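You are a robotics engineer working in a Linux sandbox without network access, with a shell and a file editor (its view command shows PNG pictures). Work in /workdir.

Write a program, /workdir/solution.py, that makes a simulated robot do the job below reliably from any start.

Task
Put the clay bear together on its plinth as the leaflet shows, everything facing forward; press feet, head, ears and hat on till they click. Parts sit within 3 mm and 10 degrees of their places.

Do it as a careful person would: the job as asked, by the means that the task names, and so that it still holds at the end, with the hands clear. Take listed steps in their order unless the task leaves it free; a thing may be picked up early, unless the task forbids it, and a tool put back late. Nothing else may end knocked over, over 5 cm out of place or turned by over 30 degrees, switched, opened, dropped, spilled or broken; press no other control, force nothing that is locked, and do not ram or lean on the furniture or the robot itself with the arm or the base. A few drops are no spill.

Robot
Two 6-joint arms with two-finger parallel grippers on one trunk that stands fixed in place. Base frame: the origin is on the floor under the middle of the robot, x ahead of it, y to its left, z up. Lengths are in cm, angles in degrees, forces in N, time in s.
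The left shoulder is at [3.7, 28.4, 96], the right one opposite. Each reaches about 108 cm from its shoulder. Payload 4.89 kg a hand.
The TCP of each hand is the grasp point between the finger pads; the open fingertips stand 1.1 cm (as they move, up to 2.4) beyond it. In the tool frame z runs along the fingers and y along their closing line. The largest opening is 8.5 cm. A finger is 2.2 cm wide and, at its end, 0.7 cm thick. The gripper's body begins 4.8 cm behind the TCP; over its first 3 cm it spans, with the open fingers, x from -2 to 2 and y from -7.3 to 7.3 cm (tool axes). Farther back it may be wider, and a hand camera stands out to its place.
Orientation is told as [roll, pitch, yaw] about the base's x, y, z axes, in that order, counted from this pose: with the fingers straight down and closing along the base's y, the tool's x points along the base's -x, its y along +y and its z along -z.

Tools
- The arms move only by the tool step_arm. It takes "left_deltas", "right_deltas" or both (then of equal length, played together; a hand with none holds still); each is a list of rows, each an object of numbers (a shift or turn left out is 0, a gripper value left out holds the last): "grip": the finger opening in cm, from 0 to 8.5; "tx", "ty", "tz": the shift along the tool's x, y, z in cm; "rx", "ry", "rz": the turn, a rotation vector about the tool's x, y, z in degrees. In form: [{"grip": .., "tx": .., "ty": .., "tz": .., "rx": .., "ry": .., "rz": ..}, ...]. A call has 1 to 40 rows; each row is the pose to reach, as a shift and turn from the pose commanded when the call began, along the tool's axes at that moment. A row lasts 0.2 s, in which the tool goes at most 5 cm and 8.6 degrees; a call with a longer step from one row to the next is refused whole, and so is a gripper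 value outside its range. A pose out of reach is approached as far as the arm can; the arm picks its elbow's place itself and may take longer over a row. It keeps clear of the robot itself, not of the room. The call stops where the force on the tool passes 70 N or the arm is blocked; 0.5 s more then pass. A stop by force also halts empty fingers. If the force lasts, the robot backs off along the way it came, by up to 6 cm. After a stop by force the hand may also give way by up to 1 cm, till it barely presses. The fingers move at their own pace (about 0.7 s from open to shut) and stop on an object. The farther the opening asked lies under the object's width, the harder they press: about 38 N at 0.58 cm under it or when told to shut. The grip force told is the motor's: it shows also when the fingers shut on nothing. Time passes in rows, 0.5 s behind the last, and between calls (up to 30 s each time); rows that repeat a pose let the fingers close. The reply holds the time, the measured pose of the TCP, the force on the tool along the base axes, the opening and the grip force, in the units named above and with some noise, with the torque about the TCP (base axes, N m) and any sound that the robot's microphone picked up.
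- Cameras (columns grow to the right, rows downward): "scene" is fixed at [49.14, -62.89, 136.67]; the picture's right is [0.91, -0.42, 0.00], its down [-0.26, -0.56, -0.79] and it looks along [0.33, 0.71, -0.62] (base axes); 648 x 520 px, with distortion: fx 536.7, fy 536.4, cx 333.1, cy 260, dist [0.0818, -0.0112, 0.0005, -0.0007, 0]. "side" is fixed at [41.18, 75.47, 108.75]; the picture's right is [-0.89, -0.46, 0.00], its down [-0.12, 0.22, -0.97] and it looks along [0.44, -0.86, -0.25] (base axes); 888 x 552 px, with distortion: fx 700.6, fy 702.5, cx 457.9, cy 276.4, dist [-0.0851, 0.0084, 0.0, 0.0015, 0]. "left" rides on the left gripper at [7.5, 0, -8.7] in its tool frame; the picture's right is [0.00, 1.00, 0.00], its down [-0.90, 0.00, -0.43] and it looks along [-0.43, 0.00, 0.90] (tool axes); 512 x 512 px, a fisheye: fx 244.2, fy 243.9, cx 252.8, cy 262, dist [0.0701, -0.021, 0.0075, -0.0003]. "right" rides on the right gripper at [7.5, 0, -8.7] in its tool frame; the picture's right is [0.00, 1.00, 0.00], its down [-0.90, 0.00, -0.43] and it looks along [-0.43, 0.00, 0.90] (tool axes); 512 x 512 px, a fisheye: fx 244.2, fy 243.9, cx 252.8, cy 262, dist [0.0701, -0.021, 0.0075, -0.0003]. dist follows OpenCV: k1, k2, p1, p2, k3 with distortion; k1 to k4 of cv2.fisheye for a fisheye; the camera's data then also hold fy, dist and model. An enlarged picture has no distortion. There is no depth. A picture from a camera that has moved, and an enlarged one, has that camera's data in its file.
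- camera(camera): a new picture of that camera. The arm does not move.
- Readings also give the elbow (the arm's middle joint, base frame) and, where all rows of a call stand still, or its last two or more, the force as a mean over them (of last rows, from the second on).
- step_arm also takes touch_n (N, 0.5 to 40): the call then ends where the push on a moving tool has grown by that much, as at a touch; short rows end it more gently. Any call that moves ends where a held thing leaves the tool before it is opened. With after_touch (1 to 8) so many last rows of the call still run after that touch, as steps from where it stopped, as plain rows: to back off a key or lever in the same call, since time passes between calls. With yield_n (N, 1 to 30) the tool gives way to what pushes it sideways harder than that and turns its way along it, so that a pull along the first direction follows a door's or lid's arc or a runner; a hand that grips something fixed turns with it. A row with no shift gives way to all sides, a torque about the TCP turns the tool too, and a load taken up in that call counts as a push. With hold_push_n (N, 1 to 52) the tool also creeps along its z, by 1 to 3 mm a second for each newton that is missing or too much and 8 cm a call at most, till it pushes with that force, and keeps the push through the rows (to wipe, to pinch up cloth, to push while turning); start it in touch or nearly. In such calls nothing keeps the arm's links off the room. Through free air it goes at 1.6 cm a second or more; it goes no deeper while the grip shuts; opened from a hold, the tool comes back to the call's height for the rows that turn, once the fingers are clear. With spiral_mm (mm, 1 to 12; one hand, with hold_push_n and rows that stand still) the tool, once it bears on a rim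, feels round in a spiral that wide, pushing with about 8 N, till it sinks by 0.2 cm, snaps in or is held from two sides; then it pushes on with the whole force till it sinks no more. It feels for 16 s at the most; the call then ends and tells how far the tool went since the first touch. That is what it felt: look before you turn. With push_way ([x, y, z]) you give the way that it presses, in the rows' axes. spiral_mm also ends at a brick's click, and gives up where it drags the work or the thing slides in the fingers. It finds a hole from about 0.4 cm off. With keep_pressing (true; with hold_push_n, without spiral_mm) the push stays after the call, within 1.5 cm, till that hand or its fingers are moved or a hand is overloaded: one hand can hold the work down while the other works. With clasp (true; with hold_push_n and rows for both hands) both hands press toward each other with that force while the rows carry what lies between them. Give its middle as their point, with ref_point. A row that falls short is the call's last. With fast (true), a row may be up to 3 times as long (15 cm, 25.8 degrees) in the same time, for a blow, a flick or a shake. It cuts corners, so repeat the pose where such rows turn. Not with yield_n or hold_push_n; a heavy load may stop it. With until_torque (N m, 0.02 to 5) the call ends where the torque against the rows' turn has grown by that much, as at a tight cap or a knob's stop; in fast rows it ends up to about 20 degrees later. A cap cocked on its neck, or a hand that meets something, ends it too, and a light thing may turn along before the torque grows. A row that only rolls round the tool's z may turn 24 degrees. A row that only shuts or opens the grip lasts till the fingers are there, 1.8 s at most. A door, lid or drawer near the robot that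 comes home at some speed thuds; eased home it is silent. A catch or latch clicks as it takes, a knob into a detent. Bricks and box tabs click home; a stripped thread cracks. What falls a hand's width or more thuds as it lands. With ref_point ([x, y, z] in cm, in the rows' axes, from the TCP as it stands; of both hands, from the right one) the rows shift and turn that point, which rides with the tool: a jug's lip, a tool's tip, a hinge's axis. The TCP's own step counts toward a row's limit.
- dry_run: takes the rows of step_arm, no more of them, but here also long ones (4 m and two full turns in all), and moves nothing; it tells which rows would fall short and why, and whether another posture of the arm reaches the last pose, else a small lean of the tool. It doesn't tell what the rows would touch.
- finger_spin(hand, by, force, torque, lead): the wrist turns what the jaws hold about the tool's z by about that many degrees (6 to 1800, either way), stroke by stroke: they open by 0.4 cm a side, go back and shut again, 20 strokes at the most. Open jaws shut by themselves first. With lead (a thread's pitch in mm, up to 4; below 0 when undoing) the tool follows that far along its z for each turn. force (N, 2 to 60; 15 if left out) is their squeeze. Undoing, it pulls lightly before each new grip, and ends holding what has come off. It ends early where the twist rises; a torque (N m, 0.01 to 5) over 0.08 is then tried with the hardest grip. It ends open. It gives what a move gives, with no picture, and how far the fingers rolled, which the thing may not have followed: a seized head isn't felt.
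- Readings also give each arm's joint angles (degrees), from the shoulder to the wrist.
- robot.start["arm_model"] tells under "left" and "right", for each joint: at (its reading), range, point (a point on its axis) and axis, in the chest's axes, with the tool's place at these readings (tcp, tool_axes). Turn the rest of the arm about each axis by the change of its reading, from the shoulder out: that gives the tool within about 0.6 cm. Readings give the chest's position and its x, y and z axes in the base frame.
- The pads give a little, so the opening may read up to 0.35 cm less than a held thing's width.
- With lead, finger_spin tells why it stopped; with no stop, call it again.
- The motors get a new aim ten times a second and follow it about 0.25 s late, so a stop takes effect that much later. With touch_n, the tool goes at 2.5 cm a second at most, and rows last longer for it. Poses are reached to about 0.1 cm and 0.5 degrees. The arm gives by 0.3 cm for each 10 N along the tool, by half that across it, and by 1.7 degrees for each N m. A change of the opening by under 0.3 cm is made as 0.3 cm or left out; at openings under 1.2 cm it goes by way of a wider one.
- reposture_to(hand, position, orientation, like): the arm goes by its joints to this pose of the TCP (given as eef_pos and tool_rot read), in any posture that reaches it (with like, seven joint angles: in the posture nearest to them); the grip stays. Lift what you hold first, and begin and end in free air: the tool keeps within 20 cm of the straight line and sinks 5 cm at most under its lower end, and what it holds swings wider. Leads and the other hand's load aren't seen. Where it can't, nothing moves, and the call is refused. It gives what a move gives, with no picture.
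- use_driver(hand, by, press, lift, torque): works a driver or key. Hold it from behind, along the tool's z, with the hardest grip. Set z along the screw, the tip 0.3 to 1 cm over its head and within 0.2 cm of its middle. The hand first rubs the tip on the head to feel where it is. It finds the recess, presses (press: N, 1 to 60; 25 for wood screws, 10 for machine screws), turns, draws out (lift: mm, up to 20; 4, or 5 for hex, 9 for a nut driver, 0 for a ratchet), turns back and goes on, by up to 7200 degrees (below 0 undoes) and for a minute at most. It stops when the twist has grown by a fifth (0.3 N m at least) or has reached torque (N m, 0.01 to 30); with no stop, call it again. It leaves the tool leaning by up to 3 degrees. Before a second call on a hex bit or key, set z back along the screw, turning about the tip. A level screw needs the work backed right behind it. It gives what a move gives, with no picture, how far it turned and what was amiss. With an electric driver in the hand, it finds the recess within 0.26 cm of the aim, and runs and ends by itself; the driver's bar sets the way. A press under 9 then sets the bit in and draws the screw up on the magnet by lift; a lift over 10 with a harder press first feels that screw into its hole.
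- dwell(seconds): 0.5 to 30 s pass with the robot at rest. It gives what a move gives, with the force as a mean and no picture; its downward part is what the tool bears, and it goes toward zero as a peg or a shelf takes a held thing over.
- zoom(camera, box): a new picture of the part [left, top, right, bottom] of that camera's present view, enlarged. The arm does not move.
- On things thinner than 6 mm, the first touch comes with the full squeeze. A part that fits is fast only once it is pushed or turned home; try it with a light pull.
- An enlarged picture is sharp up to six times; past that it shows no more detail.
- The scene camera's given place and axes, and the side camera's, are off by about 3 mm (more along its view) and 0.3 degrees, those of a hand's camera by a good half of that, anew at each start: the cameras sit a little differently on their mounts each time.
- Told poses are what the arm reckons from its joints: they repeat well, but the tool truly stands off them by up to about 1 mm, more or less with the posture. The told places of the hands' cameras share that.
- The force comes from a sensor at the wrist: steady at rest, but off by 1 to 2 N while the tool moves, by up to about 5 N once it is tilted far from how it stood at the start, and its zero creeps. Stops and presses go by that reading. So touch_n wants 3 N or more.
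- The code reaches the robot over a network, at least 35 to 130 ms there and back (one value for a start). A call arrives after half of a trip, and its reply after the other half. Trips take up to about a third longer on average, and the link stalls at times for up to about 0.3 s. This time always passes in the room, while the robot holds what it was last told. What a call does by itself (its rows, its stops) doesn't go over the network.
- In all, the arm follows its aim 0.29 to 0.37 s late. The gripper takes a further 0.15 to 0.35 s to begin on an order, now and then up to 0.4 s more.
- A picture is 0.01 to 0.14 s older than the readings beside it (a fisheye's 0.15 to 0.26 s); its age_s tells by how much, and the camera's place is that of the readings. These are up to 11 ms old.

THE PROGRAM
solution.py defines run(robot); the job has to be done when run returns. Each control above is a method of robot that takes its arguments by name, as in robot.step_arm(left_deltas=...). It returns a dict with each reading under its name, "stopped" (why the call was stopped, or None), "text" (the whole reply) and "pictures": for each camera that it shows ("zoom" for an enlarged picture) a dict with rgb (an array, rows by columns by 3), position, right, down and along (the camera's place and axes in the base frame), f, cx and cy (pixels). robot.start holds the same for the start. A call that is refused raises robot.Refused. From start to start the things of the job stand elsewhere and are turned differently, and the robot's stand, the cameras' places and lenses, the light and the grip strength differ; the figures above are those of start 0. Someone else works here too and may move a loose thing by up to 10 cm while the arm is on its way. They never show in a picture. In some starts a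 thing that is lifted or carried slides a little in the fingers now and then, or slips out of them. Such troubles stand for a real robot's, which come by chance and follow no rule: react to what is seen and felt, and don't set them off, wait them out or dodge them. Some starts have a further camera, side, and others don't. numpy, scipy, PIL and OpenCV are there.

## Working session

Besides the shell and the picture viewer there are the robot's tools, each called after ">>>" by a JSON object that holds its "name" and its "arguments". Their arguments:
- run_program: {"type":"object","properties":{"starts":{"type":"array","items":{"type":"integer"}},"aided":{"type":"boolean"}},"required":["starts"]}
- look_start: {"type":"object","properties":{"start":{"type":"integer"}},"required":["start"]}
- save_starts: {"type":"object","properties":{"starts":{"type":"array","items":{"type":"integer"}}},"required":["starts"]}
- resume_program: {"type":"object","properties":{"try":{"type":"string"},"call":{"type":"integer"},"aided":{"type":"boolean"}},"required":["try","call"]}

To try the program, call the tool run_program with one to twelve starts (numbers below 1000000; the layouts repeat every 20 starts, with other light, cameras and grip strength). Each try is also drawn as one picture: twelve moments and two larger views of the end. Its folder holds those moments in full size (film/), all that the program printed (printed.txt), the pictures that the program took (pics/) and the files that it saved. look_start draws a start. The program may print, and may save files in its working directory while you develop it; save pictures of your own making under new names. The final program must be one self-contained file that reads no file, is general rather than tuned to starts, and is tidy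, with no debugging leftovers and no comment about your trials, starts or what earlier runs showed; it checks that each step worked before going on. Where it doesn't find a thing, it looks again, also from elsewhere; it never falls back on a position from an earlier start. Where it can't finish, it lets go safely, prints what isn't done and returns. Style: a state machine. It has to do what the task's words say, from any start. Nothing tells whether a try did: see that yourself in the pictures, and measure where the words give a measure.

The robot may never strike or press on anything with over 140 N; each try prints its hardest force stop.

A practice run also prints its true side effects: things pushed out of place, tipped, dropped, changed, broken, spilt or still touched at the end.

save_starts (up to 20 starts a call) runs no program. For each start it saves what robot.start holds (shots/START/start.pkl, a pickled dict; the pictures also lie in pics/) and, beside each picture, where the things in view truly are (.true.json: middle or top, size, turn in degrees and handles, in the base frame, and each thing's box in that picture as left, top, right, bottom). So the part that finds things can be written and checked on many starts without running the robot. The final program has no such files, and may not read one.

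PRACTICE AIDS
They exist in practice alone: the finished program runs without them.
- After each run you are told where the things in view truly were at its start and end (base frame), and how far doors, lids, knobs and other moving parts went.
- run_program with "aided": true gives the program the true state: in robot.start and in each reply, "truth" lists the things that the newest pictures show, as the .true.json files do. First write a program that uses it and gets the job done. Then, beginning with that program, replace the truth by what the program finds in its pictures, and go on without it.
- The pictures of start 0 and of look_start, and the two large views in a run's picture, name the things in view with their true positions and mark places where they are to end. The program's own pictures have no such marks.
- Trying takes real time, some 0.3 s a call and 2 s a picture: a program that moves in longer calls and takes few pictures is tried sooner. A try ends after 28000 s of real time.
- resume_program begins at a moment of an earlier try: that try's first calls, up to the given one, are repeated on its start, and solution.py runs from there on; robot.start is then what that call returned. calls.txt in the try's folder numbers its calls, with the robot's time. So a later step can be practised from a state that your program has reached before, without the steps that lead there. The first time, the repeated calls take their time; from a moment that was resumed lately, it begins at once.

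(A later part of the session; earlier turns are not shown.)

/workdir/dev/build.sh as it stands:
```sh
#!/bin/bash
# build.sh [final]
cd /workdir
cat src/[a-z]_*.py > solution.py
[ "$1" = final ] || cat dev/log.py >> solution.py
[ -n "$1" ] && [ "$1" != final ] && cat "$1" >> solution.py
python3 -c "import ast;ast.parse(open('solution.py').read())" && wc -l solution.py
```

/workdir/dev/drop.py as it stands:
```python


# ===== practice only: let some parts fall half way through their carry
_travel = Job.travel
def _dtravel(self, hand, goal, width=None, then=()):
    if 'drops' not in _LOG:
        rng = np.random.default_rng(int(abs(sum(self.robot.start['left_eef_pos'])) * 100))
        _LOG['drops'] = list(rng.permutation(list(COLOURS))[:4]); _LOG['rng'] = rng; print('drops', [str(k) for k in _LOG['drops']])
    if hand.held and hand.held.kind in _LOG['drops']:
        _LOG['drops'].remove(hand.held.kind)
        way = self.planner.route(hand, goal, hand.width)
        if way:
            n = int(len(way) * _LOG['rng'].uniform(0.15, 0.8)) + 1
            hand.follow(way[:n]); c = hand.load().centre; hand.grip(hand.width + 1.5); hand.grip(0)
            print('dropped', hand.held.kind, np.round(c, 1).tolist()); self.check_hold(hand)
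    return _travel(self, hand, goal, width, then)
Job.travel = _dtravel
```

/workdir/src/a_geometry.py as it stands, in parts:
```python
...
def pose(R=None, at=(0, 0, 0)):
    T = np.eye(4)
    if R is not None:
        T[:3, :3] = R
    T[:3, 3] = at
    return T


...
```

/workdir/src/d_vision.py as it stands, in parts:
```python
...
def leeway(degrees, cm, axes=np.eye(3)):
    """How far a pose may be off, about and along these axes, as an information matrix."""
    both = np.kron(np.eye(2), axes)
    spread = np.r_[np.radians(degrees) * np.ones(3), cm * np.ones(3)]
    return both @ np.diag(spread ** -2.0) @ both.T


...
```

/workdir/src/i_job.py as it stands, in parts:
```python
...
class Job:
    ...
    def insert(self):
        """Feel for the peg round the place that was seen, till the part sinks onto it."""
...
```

>>> {"name": "run_program", "arguments": {"starts": [48,49,50,51,52,53,56,57,58,63], "aided": true}}

```text
start 48: the program ran to its end; ended at 754 s after 355 calls; force stops 0; side effects: none; picture: runs/016_start48/film.png
truly, at the start (base frame, cm): bear body middle [60.5, 6.9, 76.3], turned -96.0 degrees; bear arm middle [90.1, -0.1, 75.5], turned -69.0 degrees; bear arm middle [75.1, 6.5, 75.5], turned -14.0 degrees; bow collar middle [71.6, -42.8, 74.0], turned 18.0 degrees; bear foot middle [99.4, 15.0, 74.5], turned 159.0 degrees; bear foot middle [82.2, 9.2, 74.5], turned 11.0 degrees; bear head middle [79.5, -29.0, 76.1], turned 124.0 degrees; bear ear middle [84.0, -43.7, 74.2], turned 84.0 degrees; bear ear middle [60.5, -13.2, 74.2], turned -115.0 degrees; party hat middle [89.1, -7.3, 74.2], turned -13.0 degrees; round plinth middle [76.8, -9.0, 78.7], turned -90.0 degrees; heart blank middle [64.7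, -52.0, 73.9], turned -90.0 degrees; anvil pad middle [76.3, -56.0, 74.1], turned -90.0 degrees; leaflet middle [105.3, -10.3, 86.8], turned -87.0 degrees; bear blank middle [64.9, -60.0, 73.9], turned -90.0 degrees
truly, at the end (base frame, cm): bear body middle [77.2, -9.0, 78.1], turned -90.0 degrees; bear arm middle [77.2, -5.5, 78.5], turned -90.0 degrees; bear arm middle [77.2, -12.5, 78.5], turned -89.0 degrees; bow collar middle [76.7, -9.0, 81.3], turned -90.0 degrees; bear foot middle [72.9, -11.2, 76.3], turned -90.0 degrees; bear foot middle [72.9, -6.8, 76.3], turned -91.0 degrees; bear head middle [77.2, -9.0, 84.4], turned -90.0 degrees; bear ear middle [77.2, -6.9, 87.4], turned -88.0 degrees; bear ear middle [77.2, -11.1, 87.4], turned -90.0 degrees; party hat middle [77.2, -9.0, 88.2], turned -137.0 degrees; heart blank middle [64.7, -52.0, 73.9], turned -90.0 degrees; bear blank middle [64.9, -60.0, 73.9], turned -90.0 degrees
approach: the head is no longer as it lay
align: the head has slipped
choose: no way to take the head
The bear is put together.
END troubles 3 mounted 10 real 707

start 49: the program ran to its end; ended at 656 s after 298 calls; force stops 0; side effects: none; picture: runs/016_start49/film.png
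truly, at the start (base frame, cm): bear body middle [55.1, 21.4, 76.3], turned -153.0 degrees; bear arm middle [59.8, 33.0, 75.5], turned -49.0 degrees; bear arm middle [69.9, 23.1, 75.5], turned 143.0 degrees; bow collar middle [50.4, -20.1, 74.0], turned 131.0 degrees; bear foot middle [79.4, 17.8, 74.5], turned 75.0 degrees; bear foot middle [55.8, 5.9, 74.5], turned 24.0 degrees; bear head middle [61.5, -14.7, 76.1], turned 103.0 degrees; bear ear middle [55.1, -3.3, 74.2], turned -36.0 degrees; bear ear middle [54.1, -28.1, 74.2], turned 3.0 degrees; party hat middle [63.5, -28.6, 74.2], turned 180.0 degrees; heart blank middle [54.7, -42.0, 73.9], turned -90.0 degrees; round plinth middle [66.8, 1.0, 78.7], turned -90.0 degrees; bear blank middle [54.9, -50.0, 73.9], turned -90.0 degrees; anvil pad middle [66.3, -46.0, 74.1], turned -90.0 degrees
truly, at the end (base frame, cm): bear body middle [67.3, 1.0, 78.1], turned -90.0 degrees; bear arm middle [67.3, -2.5, 78.5], turned 91.0 degrees; bear arm middle [67.2, 4.5, 78.5], turned -90.0 degrees; bow collar middle [66.8, 1.0, 81.3], turned -90.0 degrees; bear foot middle [62.9, -1.2, 76.3], turned -90.0 degrees; bear foot middle [62.9, 3.2, 76.3], turned -90.0 degrees; bear head middle [67.2, 1.0, 84.4], turned -89.0 degrees; bear ear middle [67.3, -1.0, 87.4], turned -90.0 degrees; bear ear middle [67.2, 3.2, 87.4], turned -89.0 degrees; party hat middle [67.3, 1.1, 88.2], turned -107.0 degrees; heart blank middle [54.7, -42.0, 73.9], turned -90.0 degrees; bear blank middle [54.9, -50.0, 73.9], turned -90.0 degrees; star blank middle [55.0, -58.0, 73.9], turned -90.0 degrees; anvil pad middle [66.3, -46.0, 74.1], turned -90.0 degrees
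approach: the ear is no longer as it lay
The bear is put together.
END troubles 1 mounted 10 real 624

start 50: the program ran to its end; ended at 642 s after 297 calls; force stops 0; side effects: none; picture: runs/016_start50/film.png
truly, at the start (base frame, cm): bear body middle [63.6, 10.3, 76.3], turned -19.0 degrees; bear arm middle [90.1, 18.6, 75.5], turned 40.0 degrees; bear arm middle [74.4, 19.3, 75.5], turned 6.0 degrees; bow collar middle [69.0, -29.1, 74.0], turned 144.0 degrees; bear foot middle [54.7, 11.1, 74.5], turned -49.0 degrees; bear foot middle [72.3, 8.2, 74.5], turned 17.0 degrees; bear head middle [65.6, -16.5, 76.1], turned -111.0 degrees; bear ear middle [61.7, -24.9, 74.2], turned 145.0 degrees; bear ear middle [58.6, 0.6, 74.2], turned 157.0 degrees; party hat middle [78.8, -43.9, 74.2], turned 134.0 degrees; round plinth middle [71.8, -4.0, 78.7], turned -90.0 degrees; heart blank middle [59.7, -47.0, 73.9], turned -90.0 degrees; leaflet middle [91.7, -12.2, 86.8], turned -84.0 degrees
truly, at the end (base frame, cm): bear body middle [72.2, -4.0, 78.1], turned -87.0 degrees; bear arm middle [72.4, -7.6, 78.5], turned -88.0 degrees; bear arm middle [72.1, -0.5, 78.5], turned -87.0 degrees; bow collar middle [71.8, -4.1, 81.3], turned -90.0 degrees; bear foot middle [67.9, -1.8, 76.3], turned -90.0 degrees; bear foot middle [67.9, -6.2, 76.3], turned -90.0 degrees; bear head middle [72.2, -4.0, 84.4], turned -91.0 degrees; bear ear middle [72.2, -6.1, 87.4], turned -91.0 degrees; bear ear middle [72.3, -1.9, 87.4], turned -91.0 degrees; party hat middle [72.2, -4.0, 88.2], turned -67.0 degrees; heart blank middle [59.7, -47.0, 73.9], turned -90.0 degrees; bear blank middle [59.9, -55.0, 73.9], turned -90.0 degrees; star blank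 middle [60.0, -63.0, 73.9], turned -90.0 degrees; anvil pad middle [71.3, -51.0, 74.1], turned -90.0 degrees
The bear is put together.
END troubles 0 mounted 10 real 607

start 51: the program ran to its end; ended at 622 s after 297 calls; force stops 0; side effects: none; picture: runs/016_start51/film.png
truly, at the start (base frame, cm): bear body middle [72.5, 24.7, 76.3], turned 111.0 degrees; bear arm middle [55.9, 16.2, 75.5], turned 98.0 degrees; bear arm middle [71.8, 33.7, 75.5], turned -90.0 degrees; bow collar middle [69.3, -11.9, 74.0], turned -105.0 degrees; bear foot middle [76.7, -5.5, 74.5], turned 0.0 degrees; bear foot middle [83.4, 36.0, 74.5], turned -149.0 degrees; bear head middle [60.6, -16.8, 76.1], turned -178.0 degrees; bear ear middle [63.0, 19.1, 74.2], turned -174.0 degrees; bear ear middle [80.9, -5.7, 74.2], turned 174.0 degrees; party hat middle [57.0, 9.0, 74.2], turned -124.0 degrees; heart blank middle [59.7, -32.0, 73.9], turned -90.0 degrees; anvil pad middle [71.3, -36.0, 74.1], turned -90.0 degrees; round plinth middle [71.8, 11.0, 78.7], turned -90.0 degrees; bear blank middle [59.9, -40.0, 73.9], turned -90.0 degrees; star blank middle [60.0, -48.0, 73.9], turned -90.0 degrees; leaflet middle [102.1, 8.2, 86.8], turned -73.0 degrees
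truly, at the end (base frame, cm): bear body middle [72.3, 11.0, 78.1], turned -89.0 degrees; bear arm middle [72.3, 14.5, 78.5], turned 90.0 degrees; bear arm middle [72.4, 7.5, 78.5], turned 91.0 degrees; bow collar middle [71.8, 11.0, 81.3], turned -91.0 degrees; bear foot middle [68.0, 13.2, 76.3], turned -91.0 degrees; bear foot middle [68.0, 8.8, 76.3], turned -90.0 degrees; bear head middle [72.3, 11.0, 84.4], turned -91.0 degrees; bear ear middle [72.3, 8.9, 87.4], turned -91.0 degrees; bear ear middle [72.4, 13.1, 87.4], turned -88.0 degrees; party hat middle [72.3, 11.0, 88.2], turned -77.0 degrees; bear blank middle [59.9, -40.0, 73.9], turned -90.0 degrees; star blank middle [60.0, -48.0, 73.9], turned -90.0 degrees; heart blank middle [59.7, -32.0, 73.9], turned -90.0 degrees; anvil pad middle [71.3, -36.0, 74.1], turned -90.0 degrees
The bear is put together.
END troubles 0 mounted 10 real 625

start 52: the program ran to its end; ended at 560 s after 267 calls; force stops 0; side effects: none; picture: runs/016_start52/film.png
truly, at the start (base frame, cm): bear body middle [74.0, 13.4, 76.3], turned -46.0 degrees; bear arm middle [56.4, 0.6, 75.5], turned 128.0 degrees; bear arm middle [72.1, 4.0, 75.5], turned -160.0 degrees; bow collar middle [72.6, -26.0, 74.0], turned -136.0 degrees; bear foot middle [61.2, 1.5, 74.5], turned -93.0 degrees; bear foot middle [59.5, -10.4, 74.5], turned -19.0 degrees; bear head middle [55.2, -26.0, 76.1], turned -160.0 degrees; bear ear middle [66.6, -43.5, 74.2], turned -117.0 degrees; bear ear middle [54.3, -13.7, 74.2], turned -143.0 degrees; party hat middle [63.8, -19.4, 74.2], turned 148.0 degrees; round plinth middle [71.8, -9.0, 78.7], turned -90.0 degrees; heart blank middle [59.7, -52.0, 73.9], turned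 -90.0 degrees; leaflet middle [93.8, -19.3, 86.8], turned -85.0 degrees; anvil pad middle [71.3, -56.0, 74.1], turned -90.0 degrees; bear blank middle [59.9, -60.0, 73.9], turned -90.0 degrees
truly, at the end (base frame, cm): bear body middle [72.3, -9.0, 78.1], turned -91.0 degrees; bear arm middle [72.4, -5.5, 78.5], turned 89.0 degrees; bear arm middle [72.3, -12.5, 78.5], turned -91.0 degrees; bow collar middle [71.8, -9.0, 81.3], turned -91.0 degrees; bear foot middle [68.0, -6.8, 76.3], turned -90.0 degrees; bear foot middle [68.0, -11.2, 76.3], turned -91.0 degrees; bear head middle [72.3, -9.0, 84.4], turned -91.0 degrees; bear ear middle [72.2, -11.0, 87.4], turned -92.0 degrees; bear ear middle [72.3, -6.8, 87.4], turned -90.0 degrees; party hat middle [72.3, -8.9, 88.2], turned -71.0 degrees; heart blank middle [59.7, -52.0, 73.9], turned -90.0 degrees; bear blank middle [59.9, -60.0, 73.9], turned -90.0 degrees
The bear is put together.
END troubles 0 mounted 10 real 535

start 53: the program ran to its end; ended at 759 s after 337 calls; force stops 0; side effects: none; picture: runs/016_start53/film.png
truly, at the start (base frame, cm): bear body middle [78.1, 22.0, 76.3], turned 58.0 degrees; bear arm middle [64.8, 31.7, 75.5], turned 29.0 degrees; bear arm middle [89.7, 29.4, 75.5], turned 23.0 degrees; bow collar middle [61.1, -24.2, 74.0], turned 154.0 degrees; bear foot middle [56.8, 10.8, 74.5], turned 94.0 degrees; bear foot middle [75.0, 38.2, 74.5], turned 146.0 degrees; bear head middle [59.9, -0.6, 76.1], turned 179.0 degrees; bear ear middle [83.3, 3.5, 74.2], turned 155.0 degrees; bear ear middle [66.8, -16.5, 74.2], turned -22.0 degrees; party hat middle [80.4, -6.6, 74.2], turned 101.0 degrees; heart blank middle [59.7, -37.0, 73.9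], turned -90.0 degrees; round plinth middle [71.8, 6.0, 78.7], turned -90.0 degrees; anvil pad middle [71.3, -41.0, 74.1], turned -90.0 degrees; bear blank middle [59.9, -45.0, 73.9], turned -90.0 degrees
truly, at the end (base frame, cm): bear body middle [72.5, 5.9, 78.1], turned -90.0 degrees; bear arm middle [72.5, 2.4, 78.5], turned -90.0 degrees; bear arm middle [72.5, 9.4, 78.5], turned -90.0 degrees; bow collar middle [72.0, 6.0, 81.3], turned -90.0 degrees; bear foot middle [68.2, 8.2, 76.3], turned -90.0 degrees; bear foot middle [68.2, 3.7, 76.3], turned -91.0 degrees; bear head middle [72.5, 6.0, 84.4], turned -90.0 degrees; bear ear middle [72.5, 8.1, 87.4], turned -90.0 degrees; bear ear middle [72.5, 3.9, 87.4], turned -89.0 degrees; party hat middle [72.5, 6.0, 88.2], turned -40.0 degrees; bear blank middle [59.9, -45.0, 73.9], turned -90.0 degrees; heart blank middle [59.7, -37.0, 73.9], turned -90.0 degrees; star blank middle [60.0, -53.0, 73.9], turned -90.0 degrees; anvil pad middle [71.3, -41.0, 74.1], turned -90.0 degrees
grasp: the fingers did not shut on the ear
choose: no way to take the ear
the left arm is 0.5 mm short and 2 degrees off
The bear is put together.
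END troubles 2 mounted 10 real 685

start 56: the program ran to its end; ended at 648 s after 297 calls; force stops 0; side effects: none; picture: runs/016_start56/film.png
truly, at the start (base frame, cm): bear body middle [63.7, 17.7, 76.3], turned -174.0 degrees; bear arm middle [70.4, 40.0, 75.5], turned -73.0 degrees; bear arm middle [56.3, 5.0, 75.5], turned 0.0 degrees; bow collar middle [50.1, 4.8, 74.0], turned 174.0 degrees; bear foot middle [66.3, -8.4, 74.5], turned -48.0 degrees; bear foot middle [62.6, 25.5, 74.5], turned -61.0 degrees; bear head middle [67.7, -18.7, 76.1], turned 46.0 degrees; bear ear middle [60.6, -18.6, 74.2], turned 69.0 degrees; bear ear middle [80.1, -3.0, 74.2], turned 110.0 degrees; party hat middle [75.1, -6.3, 74.2], turned 18.0 degrees; heart blank middle [54.7, -37.0, 73.9], turned -90.0 degrees; round plinth middle [66.8, 6.0, 78.7], turned -90.0 degrees; bear blank middle [54.9, -45.0, 73.9], turned -90.0 degrees; anvil pad middle [66.3, -41.0, 74.1], turned -90.0 degrees
truly, at the end (base frame, cm): bear body middle [67.2, 6.1, 78.1], turned -90.0 degrees; bear arm middle [67.2, 9.6, 78.5], turned 90.0 degrees; bear arm middle [67.2, 2.6, 78.5], turned 91.0 degrees; bow collar middle [66.7, 6.1, 81.3], turned -90.0 degrees; bear foot middle [62.9, 3.9, 76.3], turned -90.0 degrees; bear foot middle [62.9, 8.3, 76.3], turned -90.0 degrees; bear head middle [67.2, 6.1, 84.4], turned -89.0 degrees; bear ear middle [67.2, 4.0, 87.4], turned -90.0 degrees; bear ear middle [67.2, 8.2, 87.4], turned -89.0 degrees; party hat middle [67.2, 6.1, 88.2], turned -78.0 degrees; bear blank middle [54.9, -45.0, 73.9], turned -90.0 degrees; heart blank middle [54.7, -37.0, 73.9], turned -90.0 degrees; star blank middle [55.0, -53.0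, 73.9], turned -90.0 degrees; anvil pad middle [66.3, -41.0, 74.1], turned -90.0 degrees
The bear is put together.
END troubles 0 mounted 10 real 586

start 57: the program ran to its end; ended at 680 s after 307 calls; force stops 0; side effects: none; picture: runs/016_start57/film.png
truly, at the start (base frame, cm): bear body middle [84.9, 30.9, 76.3], turned 77.0 degrees; bear arm middle [75.6, 19.3, 75.5], turned -113.0 degrees; bear arm middle [81.8, 10.8, 75.5], turned -137.0 degrees; bow collar middle [88.8, -19.1, 74.0], turned -53.0 degrees; bear foot middle [87.4, 0.9, 74.5], turned -145.0 degrees; bear foot middle [63.7, 16.4, 74.5], turned -62.0 degrees; bear head middle [83.1, 19.1, 76.1], turned 155.0 degrees; bear ear middle [76.0, 13.8, 74.2], turned -39.0 degrees; bear ear middle [60.5, -4.2, 74.2], turned 76.0 degrees; party hat middle [80.2, -11.6, 74.2], turned -148.0 degrees; round plinth middle [76.8, 1.0, 78.7], turned -90.0 degrees; heart blank middle [64.7, -42.0, 73.9], turned -90.0 degrees
truly, at the end (base frame, cm): bear body middle [77.3, 1.0, 78.1], turned -90.0 degrees; bear arm middle [77.3, -2.6, 78.5], turned -91.0 degrees; bear arm middle [77.3, 4.5, 78.5], turned 90.0 degrees; bow collar middle [76.8, 1.0, 81.3], turned -90.0 degrees; bear foot middle [73.0, -1.3, 76.3], turned -90.0 degrees; bear foot middle [73.0, 3.1, 76.3], turned -90.0 degrees; bear head middle [77.3, 0.9, 84.4], turned -89.0 degrees; bear ear middle [77.2, 3.0, 87.4], turned -87.0 degrees; bear ear middle [77.3, -1.2, 87.4], turned -89.0 degrees; party hat middle [77.3, 0.9, 88.2], turned -67.0 degrees; heart blank middle [64.7, -42.0, 73.9], turned -90.0 degrees; bear blank middle [64.9, -50.0, 73.9], turned -90.0 degrees; star blank middle [65.0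, -58.0, 73.9], turned -90.0 degrees
align: the body has slipped
The bear is put together.
END troubles 1 mounted 10 real 595

start 58: the program ran to its end; ended at 825 s after 337 calls; force stops 0; side effects: none; picture: runs/016_start58/film.png
truly, at the start (base frame, cm): bear body middle [66.8, 2.6, 76.3], turned -23.0 degrees; bear arm middle [92.7, 3.7, 75.5], turned -112.0 degrees; bear arm middle [83.4, 5.2, 75.5], turned -134.0 degrees; bow collar middle [82.8, -24.0, 74.0], turned 125.0 degrees; bear foot middle [74.3, 15.5, 74.5], turned -142.0 degrees; bear foot middle [71.7, 22.7, 74.5], turned 157.0 degrees; bear head middle [87.7, 13.1, 76.1], turned 145.0 degrees; bear ear middle [81.6, -30.5, 74.2], turned -69.0 degrees; bear ear middle [84.0, -36.3, 74.2], turned -126.0 degrees; party hat middle [74.6, -19.2, 74.2], turned 110.0 degrees; heart blank middle [69.7, -47.0, 73.9], turned -90.0 degrees; round plinth middle [81.8, -4.0, 78.7], turned -90.0 degrees
truly, at the end (base frame, cm): bear body middle [82.2, -4.0, 78.1], turned -89.0 degrees; bear arm middle [82.3, -7.4, 78.5], turned -91.0 degrees; bear arm middle [82.2, -0.4, 78.5], turned 91.0 degrees; bow collar middle [81.7, -4.0, 81.3], turned -90.0 degrees; bear foot middle [77.9, -6.2, 76.3], turned -90.0 degrees; bear foot middle [77.9, -1.8, 76.3], turned -90.0 degrees; bear head middle [82.2, -4.0, 84.4], turned -90.0 degrees; bear ear middle [82.2, -1.9, 87.4], turned -88.0 degrees; bear ear middle [82.2, -6.1, 87.4], turned -89.0 degrees; party hat middle [82.2, -4.0, 88.2], turned -92.0 degrees; heart blank middle [69.7, -47.0, 73.9], turned -90.0 degrees; bear blank middle [69.9, -55.0, 73.9], turned -90.0 degrees
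grasp: the fingers did not shut on the collar
the left arm is 1.2 mm short and 2 degrees off
the left arm is 1.0 mm short and 1 degrees off
the left arm is 0.9 mm short and 1 degrees off
The bear is put together.
END troubles 1 mounted 10 real 698

start 63: the program ran to its end; ended at 663 s after 322 calls; force stops 0; side effects: none; picture: runs/016_start63/film.png
truly, at the start (base frame, cm): bear body middle [70.1, 16.6, 76.3], turned 144.0 degrees; bear arm middle [59.4, -9.4, 75.5], turned -162.0 degrees; bear arm middle [55.0, 28.4, 75.5], turned 172.0 degrees; bow collar middle [54.6, -26.3, 74.0], turned 36.0 degrees; bear foot middle [72.4, 35.6, 74.5], turned -178.0 degrees; bear foot middle [55.7, 18.8, 74.5], turned -174.0 degrees; bear head middle [75.2, -19.9, 76.1], turned -96.0 degrees; bear ear middle [67.9, -10.6, 74.2], turned -107.0 degrees; bear ear middle [75.9, -12.2, 74.2], turned -66.0 degrees; party hat middle [62.4, -29.8, 74.2], turned 10.0 degrees; round plinth middle [71.8, 1.0, 78.7], turned -90.0 degrees; heart blank middle [59.7, -42.0, 73.9], turned -90.0 degrees; anvil pad middle [71.3, -46.0, 74.1], turned -90.0 degrees; leaflet middle [94.5, 6.0, 86.8], turned -89.0 degrees; bear blank middle [59.9, -50.0, 73.9], turned -90.0 degrees
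truly, at the end (base frame, cm): bear body middle [72.2, 1.0, 78.1], turned -90.0 degrees; bear arm middle [72.2, -2.4, 78.5], turned -88.0 degrees; bear arm middle [72.2, 4.5, 78.5], turned 90.0 degrees; bow collar middle [71.8, 1.0, 81.3], turned -90.0 degrees; bear foot middle [67.9, 3.2, 76.3], turned -90.0 degrees; bear foot middle [67.9, -1.2, 76.3], turned -90.0 degrees; bear head middle [72.2, 1.0, 84.4], turned -90.0 degrees; bear ear middle [72.2, 3.1, 87.4], turned -88.0 degrees; bear ear middle [72.2, -1.1, 87.4], turned -91.0 degrees; party hat middle [72.2, 1.0, 88.2], turned -96.0 degrees; heart blank middle [59.7, -42.0, 73.9], turned -90.0 degrees; bear blank middle [59.9, -50.0, 73.9], turned -90.0 degrees; star blank middle [60.0, -58.0, 73.9], turned -90.0 degrees; anvil pad middle [71.3, -46.0, 74.1], turned -90.0 degrees
approach: the body is no longer as it lay
the left arm is 0.8 mm short and 2 degrees off
the right arm is -0.7 mm short and 2 degrees off
The bear is put together.
END troubles 1 mounted 10 real 648
```

```bash
cd /workdir && for r in 58 63 53; do grep -B2 "judge .* arm" runs/016_start$r/log.txt | grep -B2 "judge .* arm \[[-0-9.]*, 0.\(1[6-9]\|[2-9]\)" | grep -v "^--" | awk 'NR%3!=1' | cut -c1-140; done; for r in 48 53; do echo == $r; grep -B8 -A28 "no way" runs/016_start$r/log.txt | grep "PLAN\|ident\|no way" | cut -c1-160; done
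```

```text
    #499 measure arm v[117, 118] a=0.88 d=[0.1, -0.11, -0.17] r=[0.5, -2.0, -0.4] yaw -89.6 ERR [0.06, -0.03, -0.01] y-89t1
      judge left arm [0.12, 0.18, 2.13]
    #501 measure arm v[117, 118] a=0.88 d=[0.08, -0.04, -0.15] r=[0.1, 2.0, 0.0] yaw -89.2 ERR [0.04, 0.04, -0.01] y91t3
      judge right arm [-0.04, 0.18, 1.98]
    #523 measure arm v[122, 123] a=0.85 d=[0.11, -0.09, -0.19] r=[0.6, 0.1, -0.6] yaw -89.7 ERR [0.02, 0.06, -0.08] y-90t1
      judge left arm [0.1, 0.22, 0.89]
    #525 measure arm v[122, 123] a=0.87 d=[0.09, -0.06, -0.16] r=[-0.0, 2.0, 0.1] yaw -89.0 ERR [-0.01, 0.09, -0.07] y91t3
      judge right arm [-0.06, 0.2, 2.03]
    #547 measure arm v[127, 128] a=0.86 d=[0.08, -0.08, -0.17] r=[0.6, 0.4, -0.8] yaw -89.8 ERR [0.02, 0.02, -0.07] y-91t1
      judge left arm [0.09, 0.19, 1.1]
    #549 measure arm v[127, 128] a=0.88 d=[0.06, -0.03, -0.13] r=[-0.0, 2.2, 0.3] yaw -88.7 ERR [-0.04, -0.03, -0.04] y91t3
      judge right arm [-0.03, 0.16, 2.24]
    #571 measure arm v[132, 133] a=0.85 d=[0.1, -0.07, -0.18] r=[0.8, -0.5, -1.5] yaw -90.4 ERR [0.04, -0.04, -0.04] y-91t0
      judge left arm [0.08, 0.2, 1.74]
    #573 measure arm v[132, 133] a=0.86 d=[0.08, -0.04, -0.15] r=[-0.1, 1.9, -0.0] yaw -88.9 ERR [-0.01, -0.01, -0.02] y91t2
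      judge right arm [-0.04, 0.19, 1.92]
    #474 measure arm v[123, 124] a=0.87 d=[0.11, -0.06, -0.2] r=[0.7, -1.7, 1.5] yaw -87.9 ERR [0.05, 0.02, -0.03] y-88t1
      judge left arm [0.08, 0.2, 2.36]
    #476 measure arm v[123, 124] a=0.86 d=[0.14, -0.06, -0.16] r=[0.3, 2.1, -0.2] yaw -89.7 ERR [0.01, 0.03, -0.03] y90t2
      judge right arm [-0.07, 0.24, 2.16]
    #415 measure arm v[127, 128] a=0.85 d=[0.09, -0.05, -0.17] r=[0.2, 1.5, -0.4] yaw -90.7 ERR [0.0, -0.02, -0.11] y-90t2
      judge left arm [0.05, 0.2, 1.58]
    #439 measure arm v[132, 133] a=0.85 d=[0.06, 0.03, -0.16] r=[0.3, 0.5, -1.3] yaw -90.9 ERR [0.05, -0.04, -0.17] y-90t1
      judge left arm [-0.02, 0.18, 1.43]
== 48
    identify red [97.2, -37.0, 74.4] v[91]  -> ('ERR [0.14, -0.04, -0.14] y69t90', 'head', True, [95.9, -34.8, 75.7], [0.1, 1.0, 0.0], 69)
choose: no way to take the head
    identify red [96.5, -36.9, 74.4] v[96]  -> ('ERR [0.09, -0.01, -0.14] y69t90', 'head', True, [95.9, -34.8, 75.7], [0.1, 1.0, 0.0], 69)
  PLAN head right from [95.9, -34.8, 75.7] cost 5.3 w 7.0 lean 53/37 tip [0.0, 0.23, 2.86]
== 53
choose: no way to take the ear
    identify red [86.1, -2.2, 74.3] v[101, 102]  -> ('ERR [-0.03, -0.17, -0.18] y154t90', 'ear', False, [87.0, -1.4, 74.0], [-0.0, -1.0, -0.0], 152)
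    identify red [87.0, -1.4, 74.0] v[101, 102, 103]  -> ('ERR [0.05, -0.19, -0.18] y154t90', 'ear', True, [87.0, -1.4, 74.0], [-0.0, -1.0, 0.0], 152)
  PLAN restage ear right from [87.0, -1.4, 74.0] cost 29.1 w 1.97 lean 30/30 tip [0.0, 0.06, 1.77]
```

```bash
cd /workdir && python3 - <<'E'
import sys; sys.path.insert(0,'/workdir/dev'); from ed import F
F('i').rep('''        along = 0.03 if slot.name in self.clicked else 0.15
        prior = leeway(4, along if slot.sideways else (0.05, 0.05, along))
''','''        along = 0.03 if slot.name in self.clicked else 0.15
        prior = leeway(4, np.where(slot.way, along, 0.05), starts[1].pose[:3, :3])
''')
E
dev/build.sh dev/drop.py
```

```text
2289 solution.py
```

>>> {"name": "run_program", "arguments": {"starts": [60,61,62,64,65,66], "aided": true}}

```text
start 60: the program ran to its end; ended at 784 s after 378 calls; force stops 0; side effects: none; picture: runs/017_start60/film.png
truly, at the start (base frame, cm): bear body middle [80.3, 14.4, 76.3], turned -111.0 degrees; bear arm middle [72.7, 25.0, 75.5], turned -171.0 degrees; bear arm middle [91.6, 31.2, 75.5], turned 45.0 degrees; bow collar middle [88.0, -15.6, 74.0], turned 78.0 degrees; bear foot middle [87.6, 9.9, 74.5], turned 87.0 degrees; bear foot middle [93.4, 12.0, 74.5], turned -166.0 degrees; bear head middle [75.5, -20.0, 76.1], turned -110.0 degrees; bear ear middle [70.9, -3.7, 74.2], turned 140.0 degrees; bear ear middle [66.5, -28.4, 74.2], turned 178.0 degrees; party hat middle [82.7, -25.0, 74.2], turned -67.0 degrees; heart blank middle [69.7, -47.0, 73.9], turned -90.0 degrees; anvil pad middle [81.3, -51.0, 74.1], turned -90.0 degrees; bear blank middle [69.9, -55.0, 73.9], turned -90.0 degrees; round plinth middle [81.8,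 -4.0, 78.7], turned -90.0 degrees
truly, at the end (base frame, cm): bear body middle [82.4, -4.0, 78.1], turned -90.0 degrees; bear arm middle [82.4, -7.5, 78.5], turned -90.0 degrees; bear arm middle [82.4, -0.5, 78.5], turned -90.0 degrees; bow collar middle [81.9, -4.0, 81.3], turned -90.0 degrees; bear foot middle [78.0, -6.2, 76.3], turned -91.0 degrees; bear foot middle [78.0, -1.8, 76.3], turned -90.0 degrees; bear head middle [82.3, -4.0, 84.4], turned -91.0 degrees; bear ear middle [82.3, -1.9, 87.4], turned -90.0 degrees; bear ear middle [82.3, -6.1, 87.4], turned -91.0 degrees; party hat middle [82.3, -4.0, 88.2], turned 56.0 degrees; heart blank middle [69.7, -47.0, 73.9], turned -90.0 degrees; bear blank middle [69.9, -55.0, 73.9], turned -90.0 degrees
drops ['head', 'hat', 'arm', 'collar']
dropped arm [81.4, 7.2, 82.5]
align: the arm has slipped
dropped collar [87.6, -13.6, 81.9]
align: the collar has slipped
dropped head [78.8, -16.1, 85.1]
align: the head has slipped
grasp: the fingers did not shut on the ear
dropped hat [78.0, -23.1, 80.8]
set_down: the hat has slipped
The bear is put together.
END troubles 5 mounted 10 real 714

start 61: the program ran to its end; ended at 827 s after 398 calls; force stops 0; side effects: none; picture: runs/017_start61/film.png
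truly, at the start (base frame, cm): bear body middle [57.2, 15.8, 76.3], turned -59.0 degrees; bear arm middle [66.5, 25.9, 75.5], turned -74.0 degrees; bear arm middle [79.3, 4.1, 75.5], turned -55.0 degrees; bow collar middle [49.2, -1.3, 74.0], turned 64.0 degrees; bear foot middle [53.0, -18.7, 74.5], turned -121.0 degrees; bear foot middle [47.0, 7.3, 74.5], turned -110.0 degrees; bear head middle [73.8, -29.0, 76.1], turned -147.0 degrees; bear ear middle [67.8, 7.2, 74.2], turned -69.0 degrees; bear ear middle [65.1, -20.1, 74.2], turned 52.0 degrees; party hat middle [51.4, -9.3, 74.2], turned 150.0 degrees; round plinth middle [66.8, -4.0, 78.7], turned -90.0 degrees; leaflet middle [95.9, 5.9, 86.8], turned -87.0 degrees; heart blank middle [54.7, -47.0, 73.9], turned -90.0 degrees; anvil pad middle [66.3, -51.0, 74.1], turned -90.0 degrees; bear blank middle [54.9, -55.0, 73.9], turned -90.0 degrees
truly, at the end (base frame, cm): bear body middle [67.4, -4.0, 78.1], turned -89.0 degrees; bear arm middle [67.4, -7.5, 78.5], turned -90.0 degrees; bear arm middle [67.3, -0.5, 78.5], turned 91.0 degrees; bow collar middle [67.0, -4.0, 81.3], turned -89.0 degrees; bear foot middle [63.1, -6.2, 76.3], turned -90.0 degrees; bear foot middle [63.1, -1.8, 76.3], turned -88.0 degrees; bear head middle [67.4, -3.9, 84.4], turned -89.0 degrees; bear ear middle [67.4, -1.8, 87.4], turned -89.0 degrees; bear ear middle [67.5, -6.0, 87.4], turned -91.0 degrees; party hat middle [67.4, -3.9, 88.2], turned -109.0 degrees; heart blank middle [54.7, -47.0, 73.9], turned -90.0 degrees; bear blank middle [54.9, -55.0, 73.9], turned -90.0 degrees; star blank middle [55.0, -63.0, 73.9], turned -90.0 degrees; anvil pad middle [66.3, -51.0, 74.1], turned -90.0 degrees
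drops ['head', 'foot', 'arm', 'body']
dropped foot [59.0, 2.0, 84.2]
align: the foot has slipped
approach: the foot is no longer as it lay
dropped body [60.7, 11.5, 84.9]
align: the body has slipped
dropped arm [66.2, 7.8, 83.6]
align: the arm has slipped
dropped head [72.9, -24.7, 84.2]
align: the head has slipped
The bear is put together.
END troubles 5 mounted 10 real 767

start 62: the program ran to its end; ended at 789 s after 371 calls; force stops 0; side effects: none; picture: runs/017_start62/film.png
truly, at the start (base frame, cm): bear body middle [72.1, 15.3, 76.3], turned 160.0 degrees; bear arm middle [65.9, -2.0, 75.5], turned -17.0 degrees; bear arm middle [90.5, 18.8, 75.5], turned 141.0 degrees; bow collar middle [77.5, -17.7, 74.0], turned 143.0 degrees; bear foot middle [74.0, 22.9, 74.5], turned 163.0 degrees; bear foot middle [92.7, 23.7, 74.5], turned 76.0 degrees; bear head middle [66.6, -29.3, 76.1], turned -101.0 degrees; bear ear middle [70.1, -21.2, 74.2], turned -176.0 degrees; bear ear middle [63.8, 11.1, 74.2], turned -102.0 degrees; party hat middle [71.3, -9.1, 74.2], turned 12.0 degrees; heart blank middle [69.7, -42.0, 73.9], turned -90.0 degrees
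truly, at the end (base frame, cm): bear body middle [82.3, 1.0, 78.1], turned -91.0 degrees; bear arm middle [82.3, 4.5, 78.5], turned -92.0 degrees; bear arm middle [82.2, -2.6, 78.5], turned 89.0 degrees; bow collar middle [81.9, 1.0, 81.3], turned -90.0 degrees; bear foot middle [78.0, 3.2, 76.3], turned -90.0 degrees; bear foot middle [78.0, -1.2, 76.3], turned -90.0 degrees; bear head middle [82.3, 1.0, 84.4], turned -90.0 degrees; bear ear middle [82.3, -1.1, 87.4], turned -90.0 degrees; bear ear middle [82.3, 3.1, 87.4], turned -87.0 degrees; party hat middle [82.3, 1.0, 88.2], turned -118.0 degrees; heart blank middle [69.7, -42.0, 73.9], turned -90.0 degrees; bear blank middle [69.9, -50.0, 73.9], turned -90.0 degrees
drops ['body', 'hat', 'foot', 'head']
dropped foot [81.0, 13.4, 84.3]
align: the foot has slipped
dropped body [78.1, 10.7, 86.0]
align: the body has slipped
dropped head [74.8, -21.8, 86.1]
align: the head has slipped
dropped hat [71.5, -9.2, 81.3]
set_down: the hat has slipped
The bear is put together.
END troubles 4 mounted 10 real 709

start 64: the program ran to its end; ended at 765 s after 378 calls; force stops 0; side effects: none; picture: runs/017_start64/film.png
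truly, at the start (base frame, cm): bear body middle [78.7, 18.5, 76.3], turned -30.0 degrees; bear arm middle [59.1, 10.7, 75.5], turned 45.0 degrees; bear arm middle [54.3, 0.2, 75.5], turned -158.0 degrees; bow collar middle [68.9, -38.3, 74.0], turned 36.0 degrees; bear foot middle [65.4, 30.5, 74.5], turned 178.0 degrees; bear foot middle [69.0, 16.4, 74.5], turned -128.0 degrees; bear head middle [84.4, -0.6, 76.1], turned -79.0 degrees; bear ear middle [55.0, -22.3, 74.2], turned -169.0 degrees; bear ear middle [82.6, -17.5, 74.2], turned 62.0 degrees; party hat middle [60.8, -29.8, 74.2], turned 167.0 degrees; round plinth middle [71.8, -4.0, 78.7], turned -90.0 degrees; heart blank middle [59.7, -47.0, 73.9], turned -90.0 degrees; leaflet middle [100.7, -3.2, 86.8], turned -95.0 degrees; anvil pad middle [71.3, -51.0, 74.1], turned -90.0 degrees
truly, at the end (base frame, cm): bear body middle [72.3, -3.9, 78.1], turned -89.0 degrees; bear arm middle [72.3, -0.4, 78.5], turned 89.0 degrees; bear arm middle [72.4, -7.4, 78.5], turned -90.0 degrees; bow collar middle [71.9, -3.9, 81.3], turned -89.0 degrees; bear foot middle [68.1, -6.2, 76.3], turned -91.0 degrees; bear foot middle [68.1, -1.8, 76.3], turned -90.0 degrees; bear head middle [72.4, -3.9, 84.4], turned -90.0 degrees; bear ear middle [72.4, -6.0, 87.4], turned -90.0 degrees; bear ear middle [72.3, -1.8, 87.4], turned -89.0 degrees; party hat middle [72.4, -3.9, 88.2], turned 69.0 degrees; heart blank middle [59.7, -47.0, 73.9], turned -90.0 degrees; bear blank middle [59.9, -55.0, 73.9], turned -90.0 degrees; star blank middle [60.0, -63.0, 73.9], turned -90.0 degrees; anvil pad middle [71.3, -51.0, 74.1], turned -90.0 degrees
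drops ['head', 'collar', 'hat', 'arm']
dropped arm [58.6, -0.7, 83.0]
align: the arm has slipped
dropped collar [74.1, -25.7, 83.0]
align: the collar has slipped
dropped head [84.3, -0.4, 84.4]
align: the head has slipped
dropped hat [66.8, -29.9, 80.8]
set_down: the hat has slipped
The bear is put together.
END troubles 4 mounted 10 real 736

start 65: the program ran to its end; ended at 826 s after 395 calls; force stops 0; side effects: none; picture: runs/017_start65/film.png
truly, at the start (base frame, cm): bear body middle [66.6, -1.9, 76.3], turned 119.0 degrees; bear arm middle [82.6, 32.0, 75.5], turned 74.0 degrees; bear arm middle [71.4, 14.5, 75.5], turned 28.0 degrees; bow collar middle [93.5, 15.8, 74.0], turned 8.0 degrees; bear foot middle [66.2, 27.2, 74.5], turned 11.0 degrees; bear foot middle [77.8, 20.3, 74.5], turned 31.0 degrees; bear head middle [82.3, -15.9, 76.1], turned 169.0 degrees; bear ear middle [93.2, -1.9, 74.2], turned -78.0 degrees; bear ear middle [68.0, -17.1, 74.2], turned 69.0 degrees; party hat middle [83.8, -6.1, 74.2], turned -94.0 degrees; heart blank middle [69.7, -37.0, 73.9], turned -90.0 degrees; bear blank middle [69.9, -45.0, 73.9], turned -90.0 degrees; round plinth middle [81.8, 6.0, 78.7], turned -90.0 degrees; anvil pad middle [81.3, -41.0, 74.1], turned -90.0 degrees; star blank middle [70.0, -53.0, 73.9], turned -90.0 degrees
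truly, at the end (base frame, cm): bear body middle [82.5, 6.0, 78.1], turned -91.0 degrees; bear arm middle [82.5, 9.5, 78.5], turned -90.0 degrees; bear arm middle [82.4, 2.5, 78.5], turned 90.0 degrees; bow collar middle [82.0, 6.0, 81.3], turned 89.0 degrees; bear foot middle [78.2, 8.2, 76.3], turned -90.0 degrees; bear foot middle [78.2, 3.8, 76.3], turned -90.0 degrees; bear head middle [82.5, 6.0, 84.4], turned -90.0 degrees; bear ear middle [82.5, 3.9, 87.4], turned -91.0 degrees; bear ear middle [82.4, 8.1, 87.4], turned -89.0 degrees; party hat middle [82.4, 6.0, 88.2], turned -93.0 degrees; bear blank middle [69.9, -45.0, 73.9], turned -90.0 degrees; heart blank middle [69.7, -37.0, 73.9], turned -90.0 degrees; star blank middle [70.0, -53.0, 73.9], turned -90.0 degrees
drops ['hat', 'body', 'head', 'collar']
dropped body [69.3, -2.0, 84.0]
align: the body has slipped
dropped collar [86.0, 9.0, 86.4]
align: the collar has slipped
dropped head [82.9, -14.3, 85.0]
align: the head has slipped
dropped hat [68.7, -8.7, 84.3]
set_down: the hat has slipped
The bear is put together.
END troubles 4 mounted 10 real 780

start 66: the program ran to its end; ended at 793 s after 371 calls; force stops 0; side effects: none; picture: runs/017_start66/film.png
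truly, at the start (base frame, cm): bear body middle [72.5, 13.9, 76.3], turned 12.0 degrees; bear arm middle [63.3, 13.6, 75.5], turned -169.0 degrees; bear arm middle [83.9, 22.3, 75.5], turned 1.0 degrees; bow collar middle [77.7, -17.0, 74.0], turned -20.0 degrees; bear foot middle [67.7, 23.7, 74.5], turned -150.0 degrees; bear foot middle [59.2, -2.6, 74.5], turned -44.0 degrees; bear head middle [82.7, 9.8, 76.1], turned 72.0 degrees; bear ear middle [58.7, -7.7, 74.2], turned 93.0 degrees; bear ear middle [68.8, -22.0, 74.2], turned -61.0 degrees; party hat middle [80.1, -33.9, 74.2], turned 101.0 degrees; round plinth middle [76.8, -4.0, 78.7], turned -90.0 degrees; heart blank middle [64.7, -47.0, 73.9], turned -90.0 degrees
truly, at the end (base frame, cm): bear body middle [77.4, -4.0, 78.1], turned -89.0 degrees; bear arm middle [77.3, -0.5, 78.5], turned 91.0 degrees; bear arm middle [77.4, -7.5, 78.5], turned 89.0 degrees; bow collar middle [76.8, -4.0, 81.3], turned -90.0 degrees; bear foot middle [73.0, -1.8, 76.3], turned -90.0 degrees; bear foot middle [73.0, -6.2, 76.3], turned -90.0 degrees; bear head middle [77.3, -4.0, 84.4], turned -90.0 degrees; bear ear middle [77.3, -1.9, 87.4], turned -88.0 degrees; bear ear middle [77.3, -6.1, 87.4], turned -89.0 degrees; party hat middle [77.3, -4.0, 88.2], turned -106.0 degrees; heart blank middle [64.7, -47.0, 73.9], turned -90.0 degrees; bear blank middle [64.9, -55.0, 73.9], turned -90.0 degrees
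drops ['body', 'foot', 'hat', 'collar']
dropped foot [77.7, 7.2, 85.1]
align: the foot has slipped
dropped body [74.1, -0.5, 87.9]
align: the body has slipped
dropped collar [77.8, -16.8, 80.8]
align: the collar has slipped
dropped hat [75.7, -30.3, 77.5]
set_down: the hat has slipped
The bear is put together.
END troubles 4 mounted 10 real 749
```

```bash
cd /workdir && dev/build.sh final && wc -l solution.py && awk 'length>120' solution.py | wc -l && grep -n -E "open\(|pickle|log\.txt|truth|imwrite|DROP|drop_test" solution.py | head; python3 -m py_compile solution.py && echo ok; sed -n 1,80p solution.py
```

```text
2180 solution.py
2180 solution.py
0
ok
"""Put the clay bear together on its plinth, in the order of the leaflet.

Every part has a measured 3D shape.  Its pose, on the table, in the fingers or on
the figure, comes from fitting that shape's outline to the hand cameras' pictures.
A planner picks the arm, the grip and a free way; a state machine runs the steps.

Lengths are in cm, angles in degrees unless a name says otherwise, poses are 4x4.
A part's own frame has x across, -y to its front and z up from its underside.
"""
import copy
import itertools
from collections import Counter
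from dataclasses import dataclass, field
from enum import Enum

import cv2
import numpy as np
from scipy.linalg import block_diag
from scipy.ndimage import gaussian_filter1d
from scipy.spatial import ConvexHull
from scipy.spatial.distance import cdist
from scipy.spatial.transform import Rotation

# ------------------------------------------------------------------ geometry

X, Y, Z = np.eye(3)


def rotation(vector_rad):
    return cv2.Rodrigues(np.asarray(vector_rad, float))[0]


def rotation_vector(R):
    return Rotation.from_matrix(R[:3, :3]).as_rotvec()


def turn(axis, degrees):
    return rotation(np.radians(degrees) * np.asarray(axis, float))


def pose(R=None, at=(0, 0, 0)):
    T = np.eye(4)
    if R is not None:
        T[:3, :3] = R
    T[:3, 3] = at
    return T


def inverse(T):
    return pose(T[:3, :3].T, -T[:3, :3].T @ T[:3, 3])


def apply(T, points):
    return np.asarray(points) @ T[:3, :3].T + T[:3, 3]


def shifted(T, by):
    return pose(T[:3, :3], T[:3, 3] + by)


def backed(T, cm):
    """A pose of the tool, drawn back along its fingers."""
    return shifted(T, -cm * T[:3, 2])


def turned(T, R, about):
    return pose(R @ T[:3, :3], about + R @ (T[:3, 3] - about))


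def length(v):
    return float(np.linalg.norm(v))


def unit(v):
    return np.asarray(v, float) / (length(v) + 1e-12)


def angle(a, b):
    return float(np.degrees(np.arccos(np.clip(unit(a) @ unit(b), -1, 1))))
```

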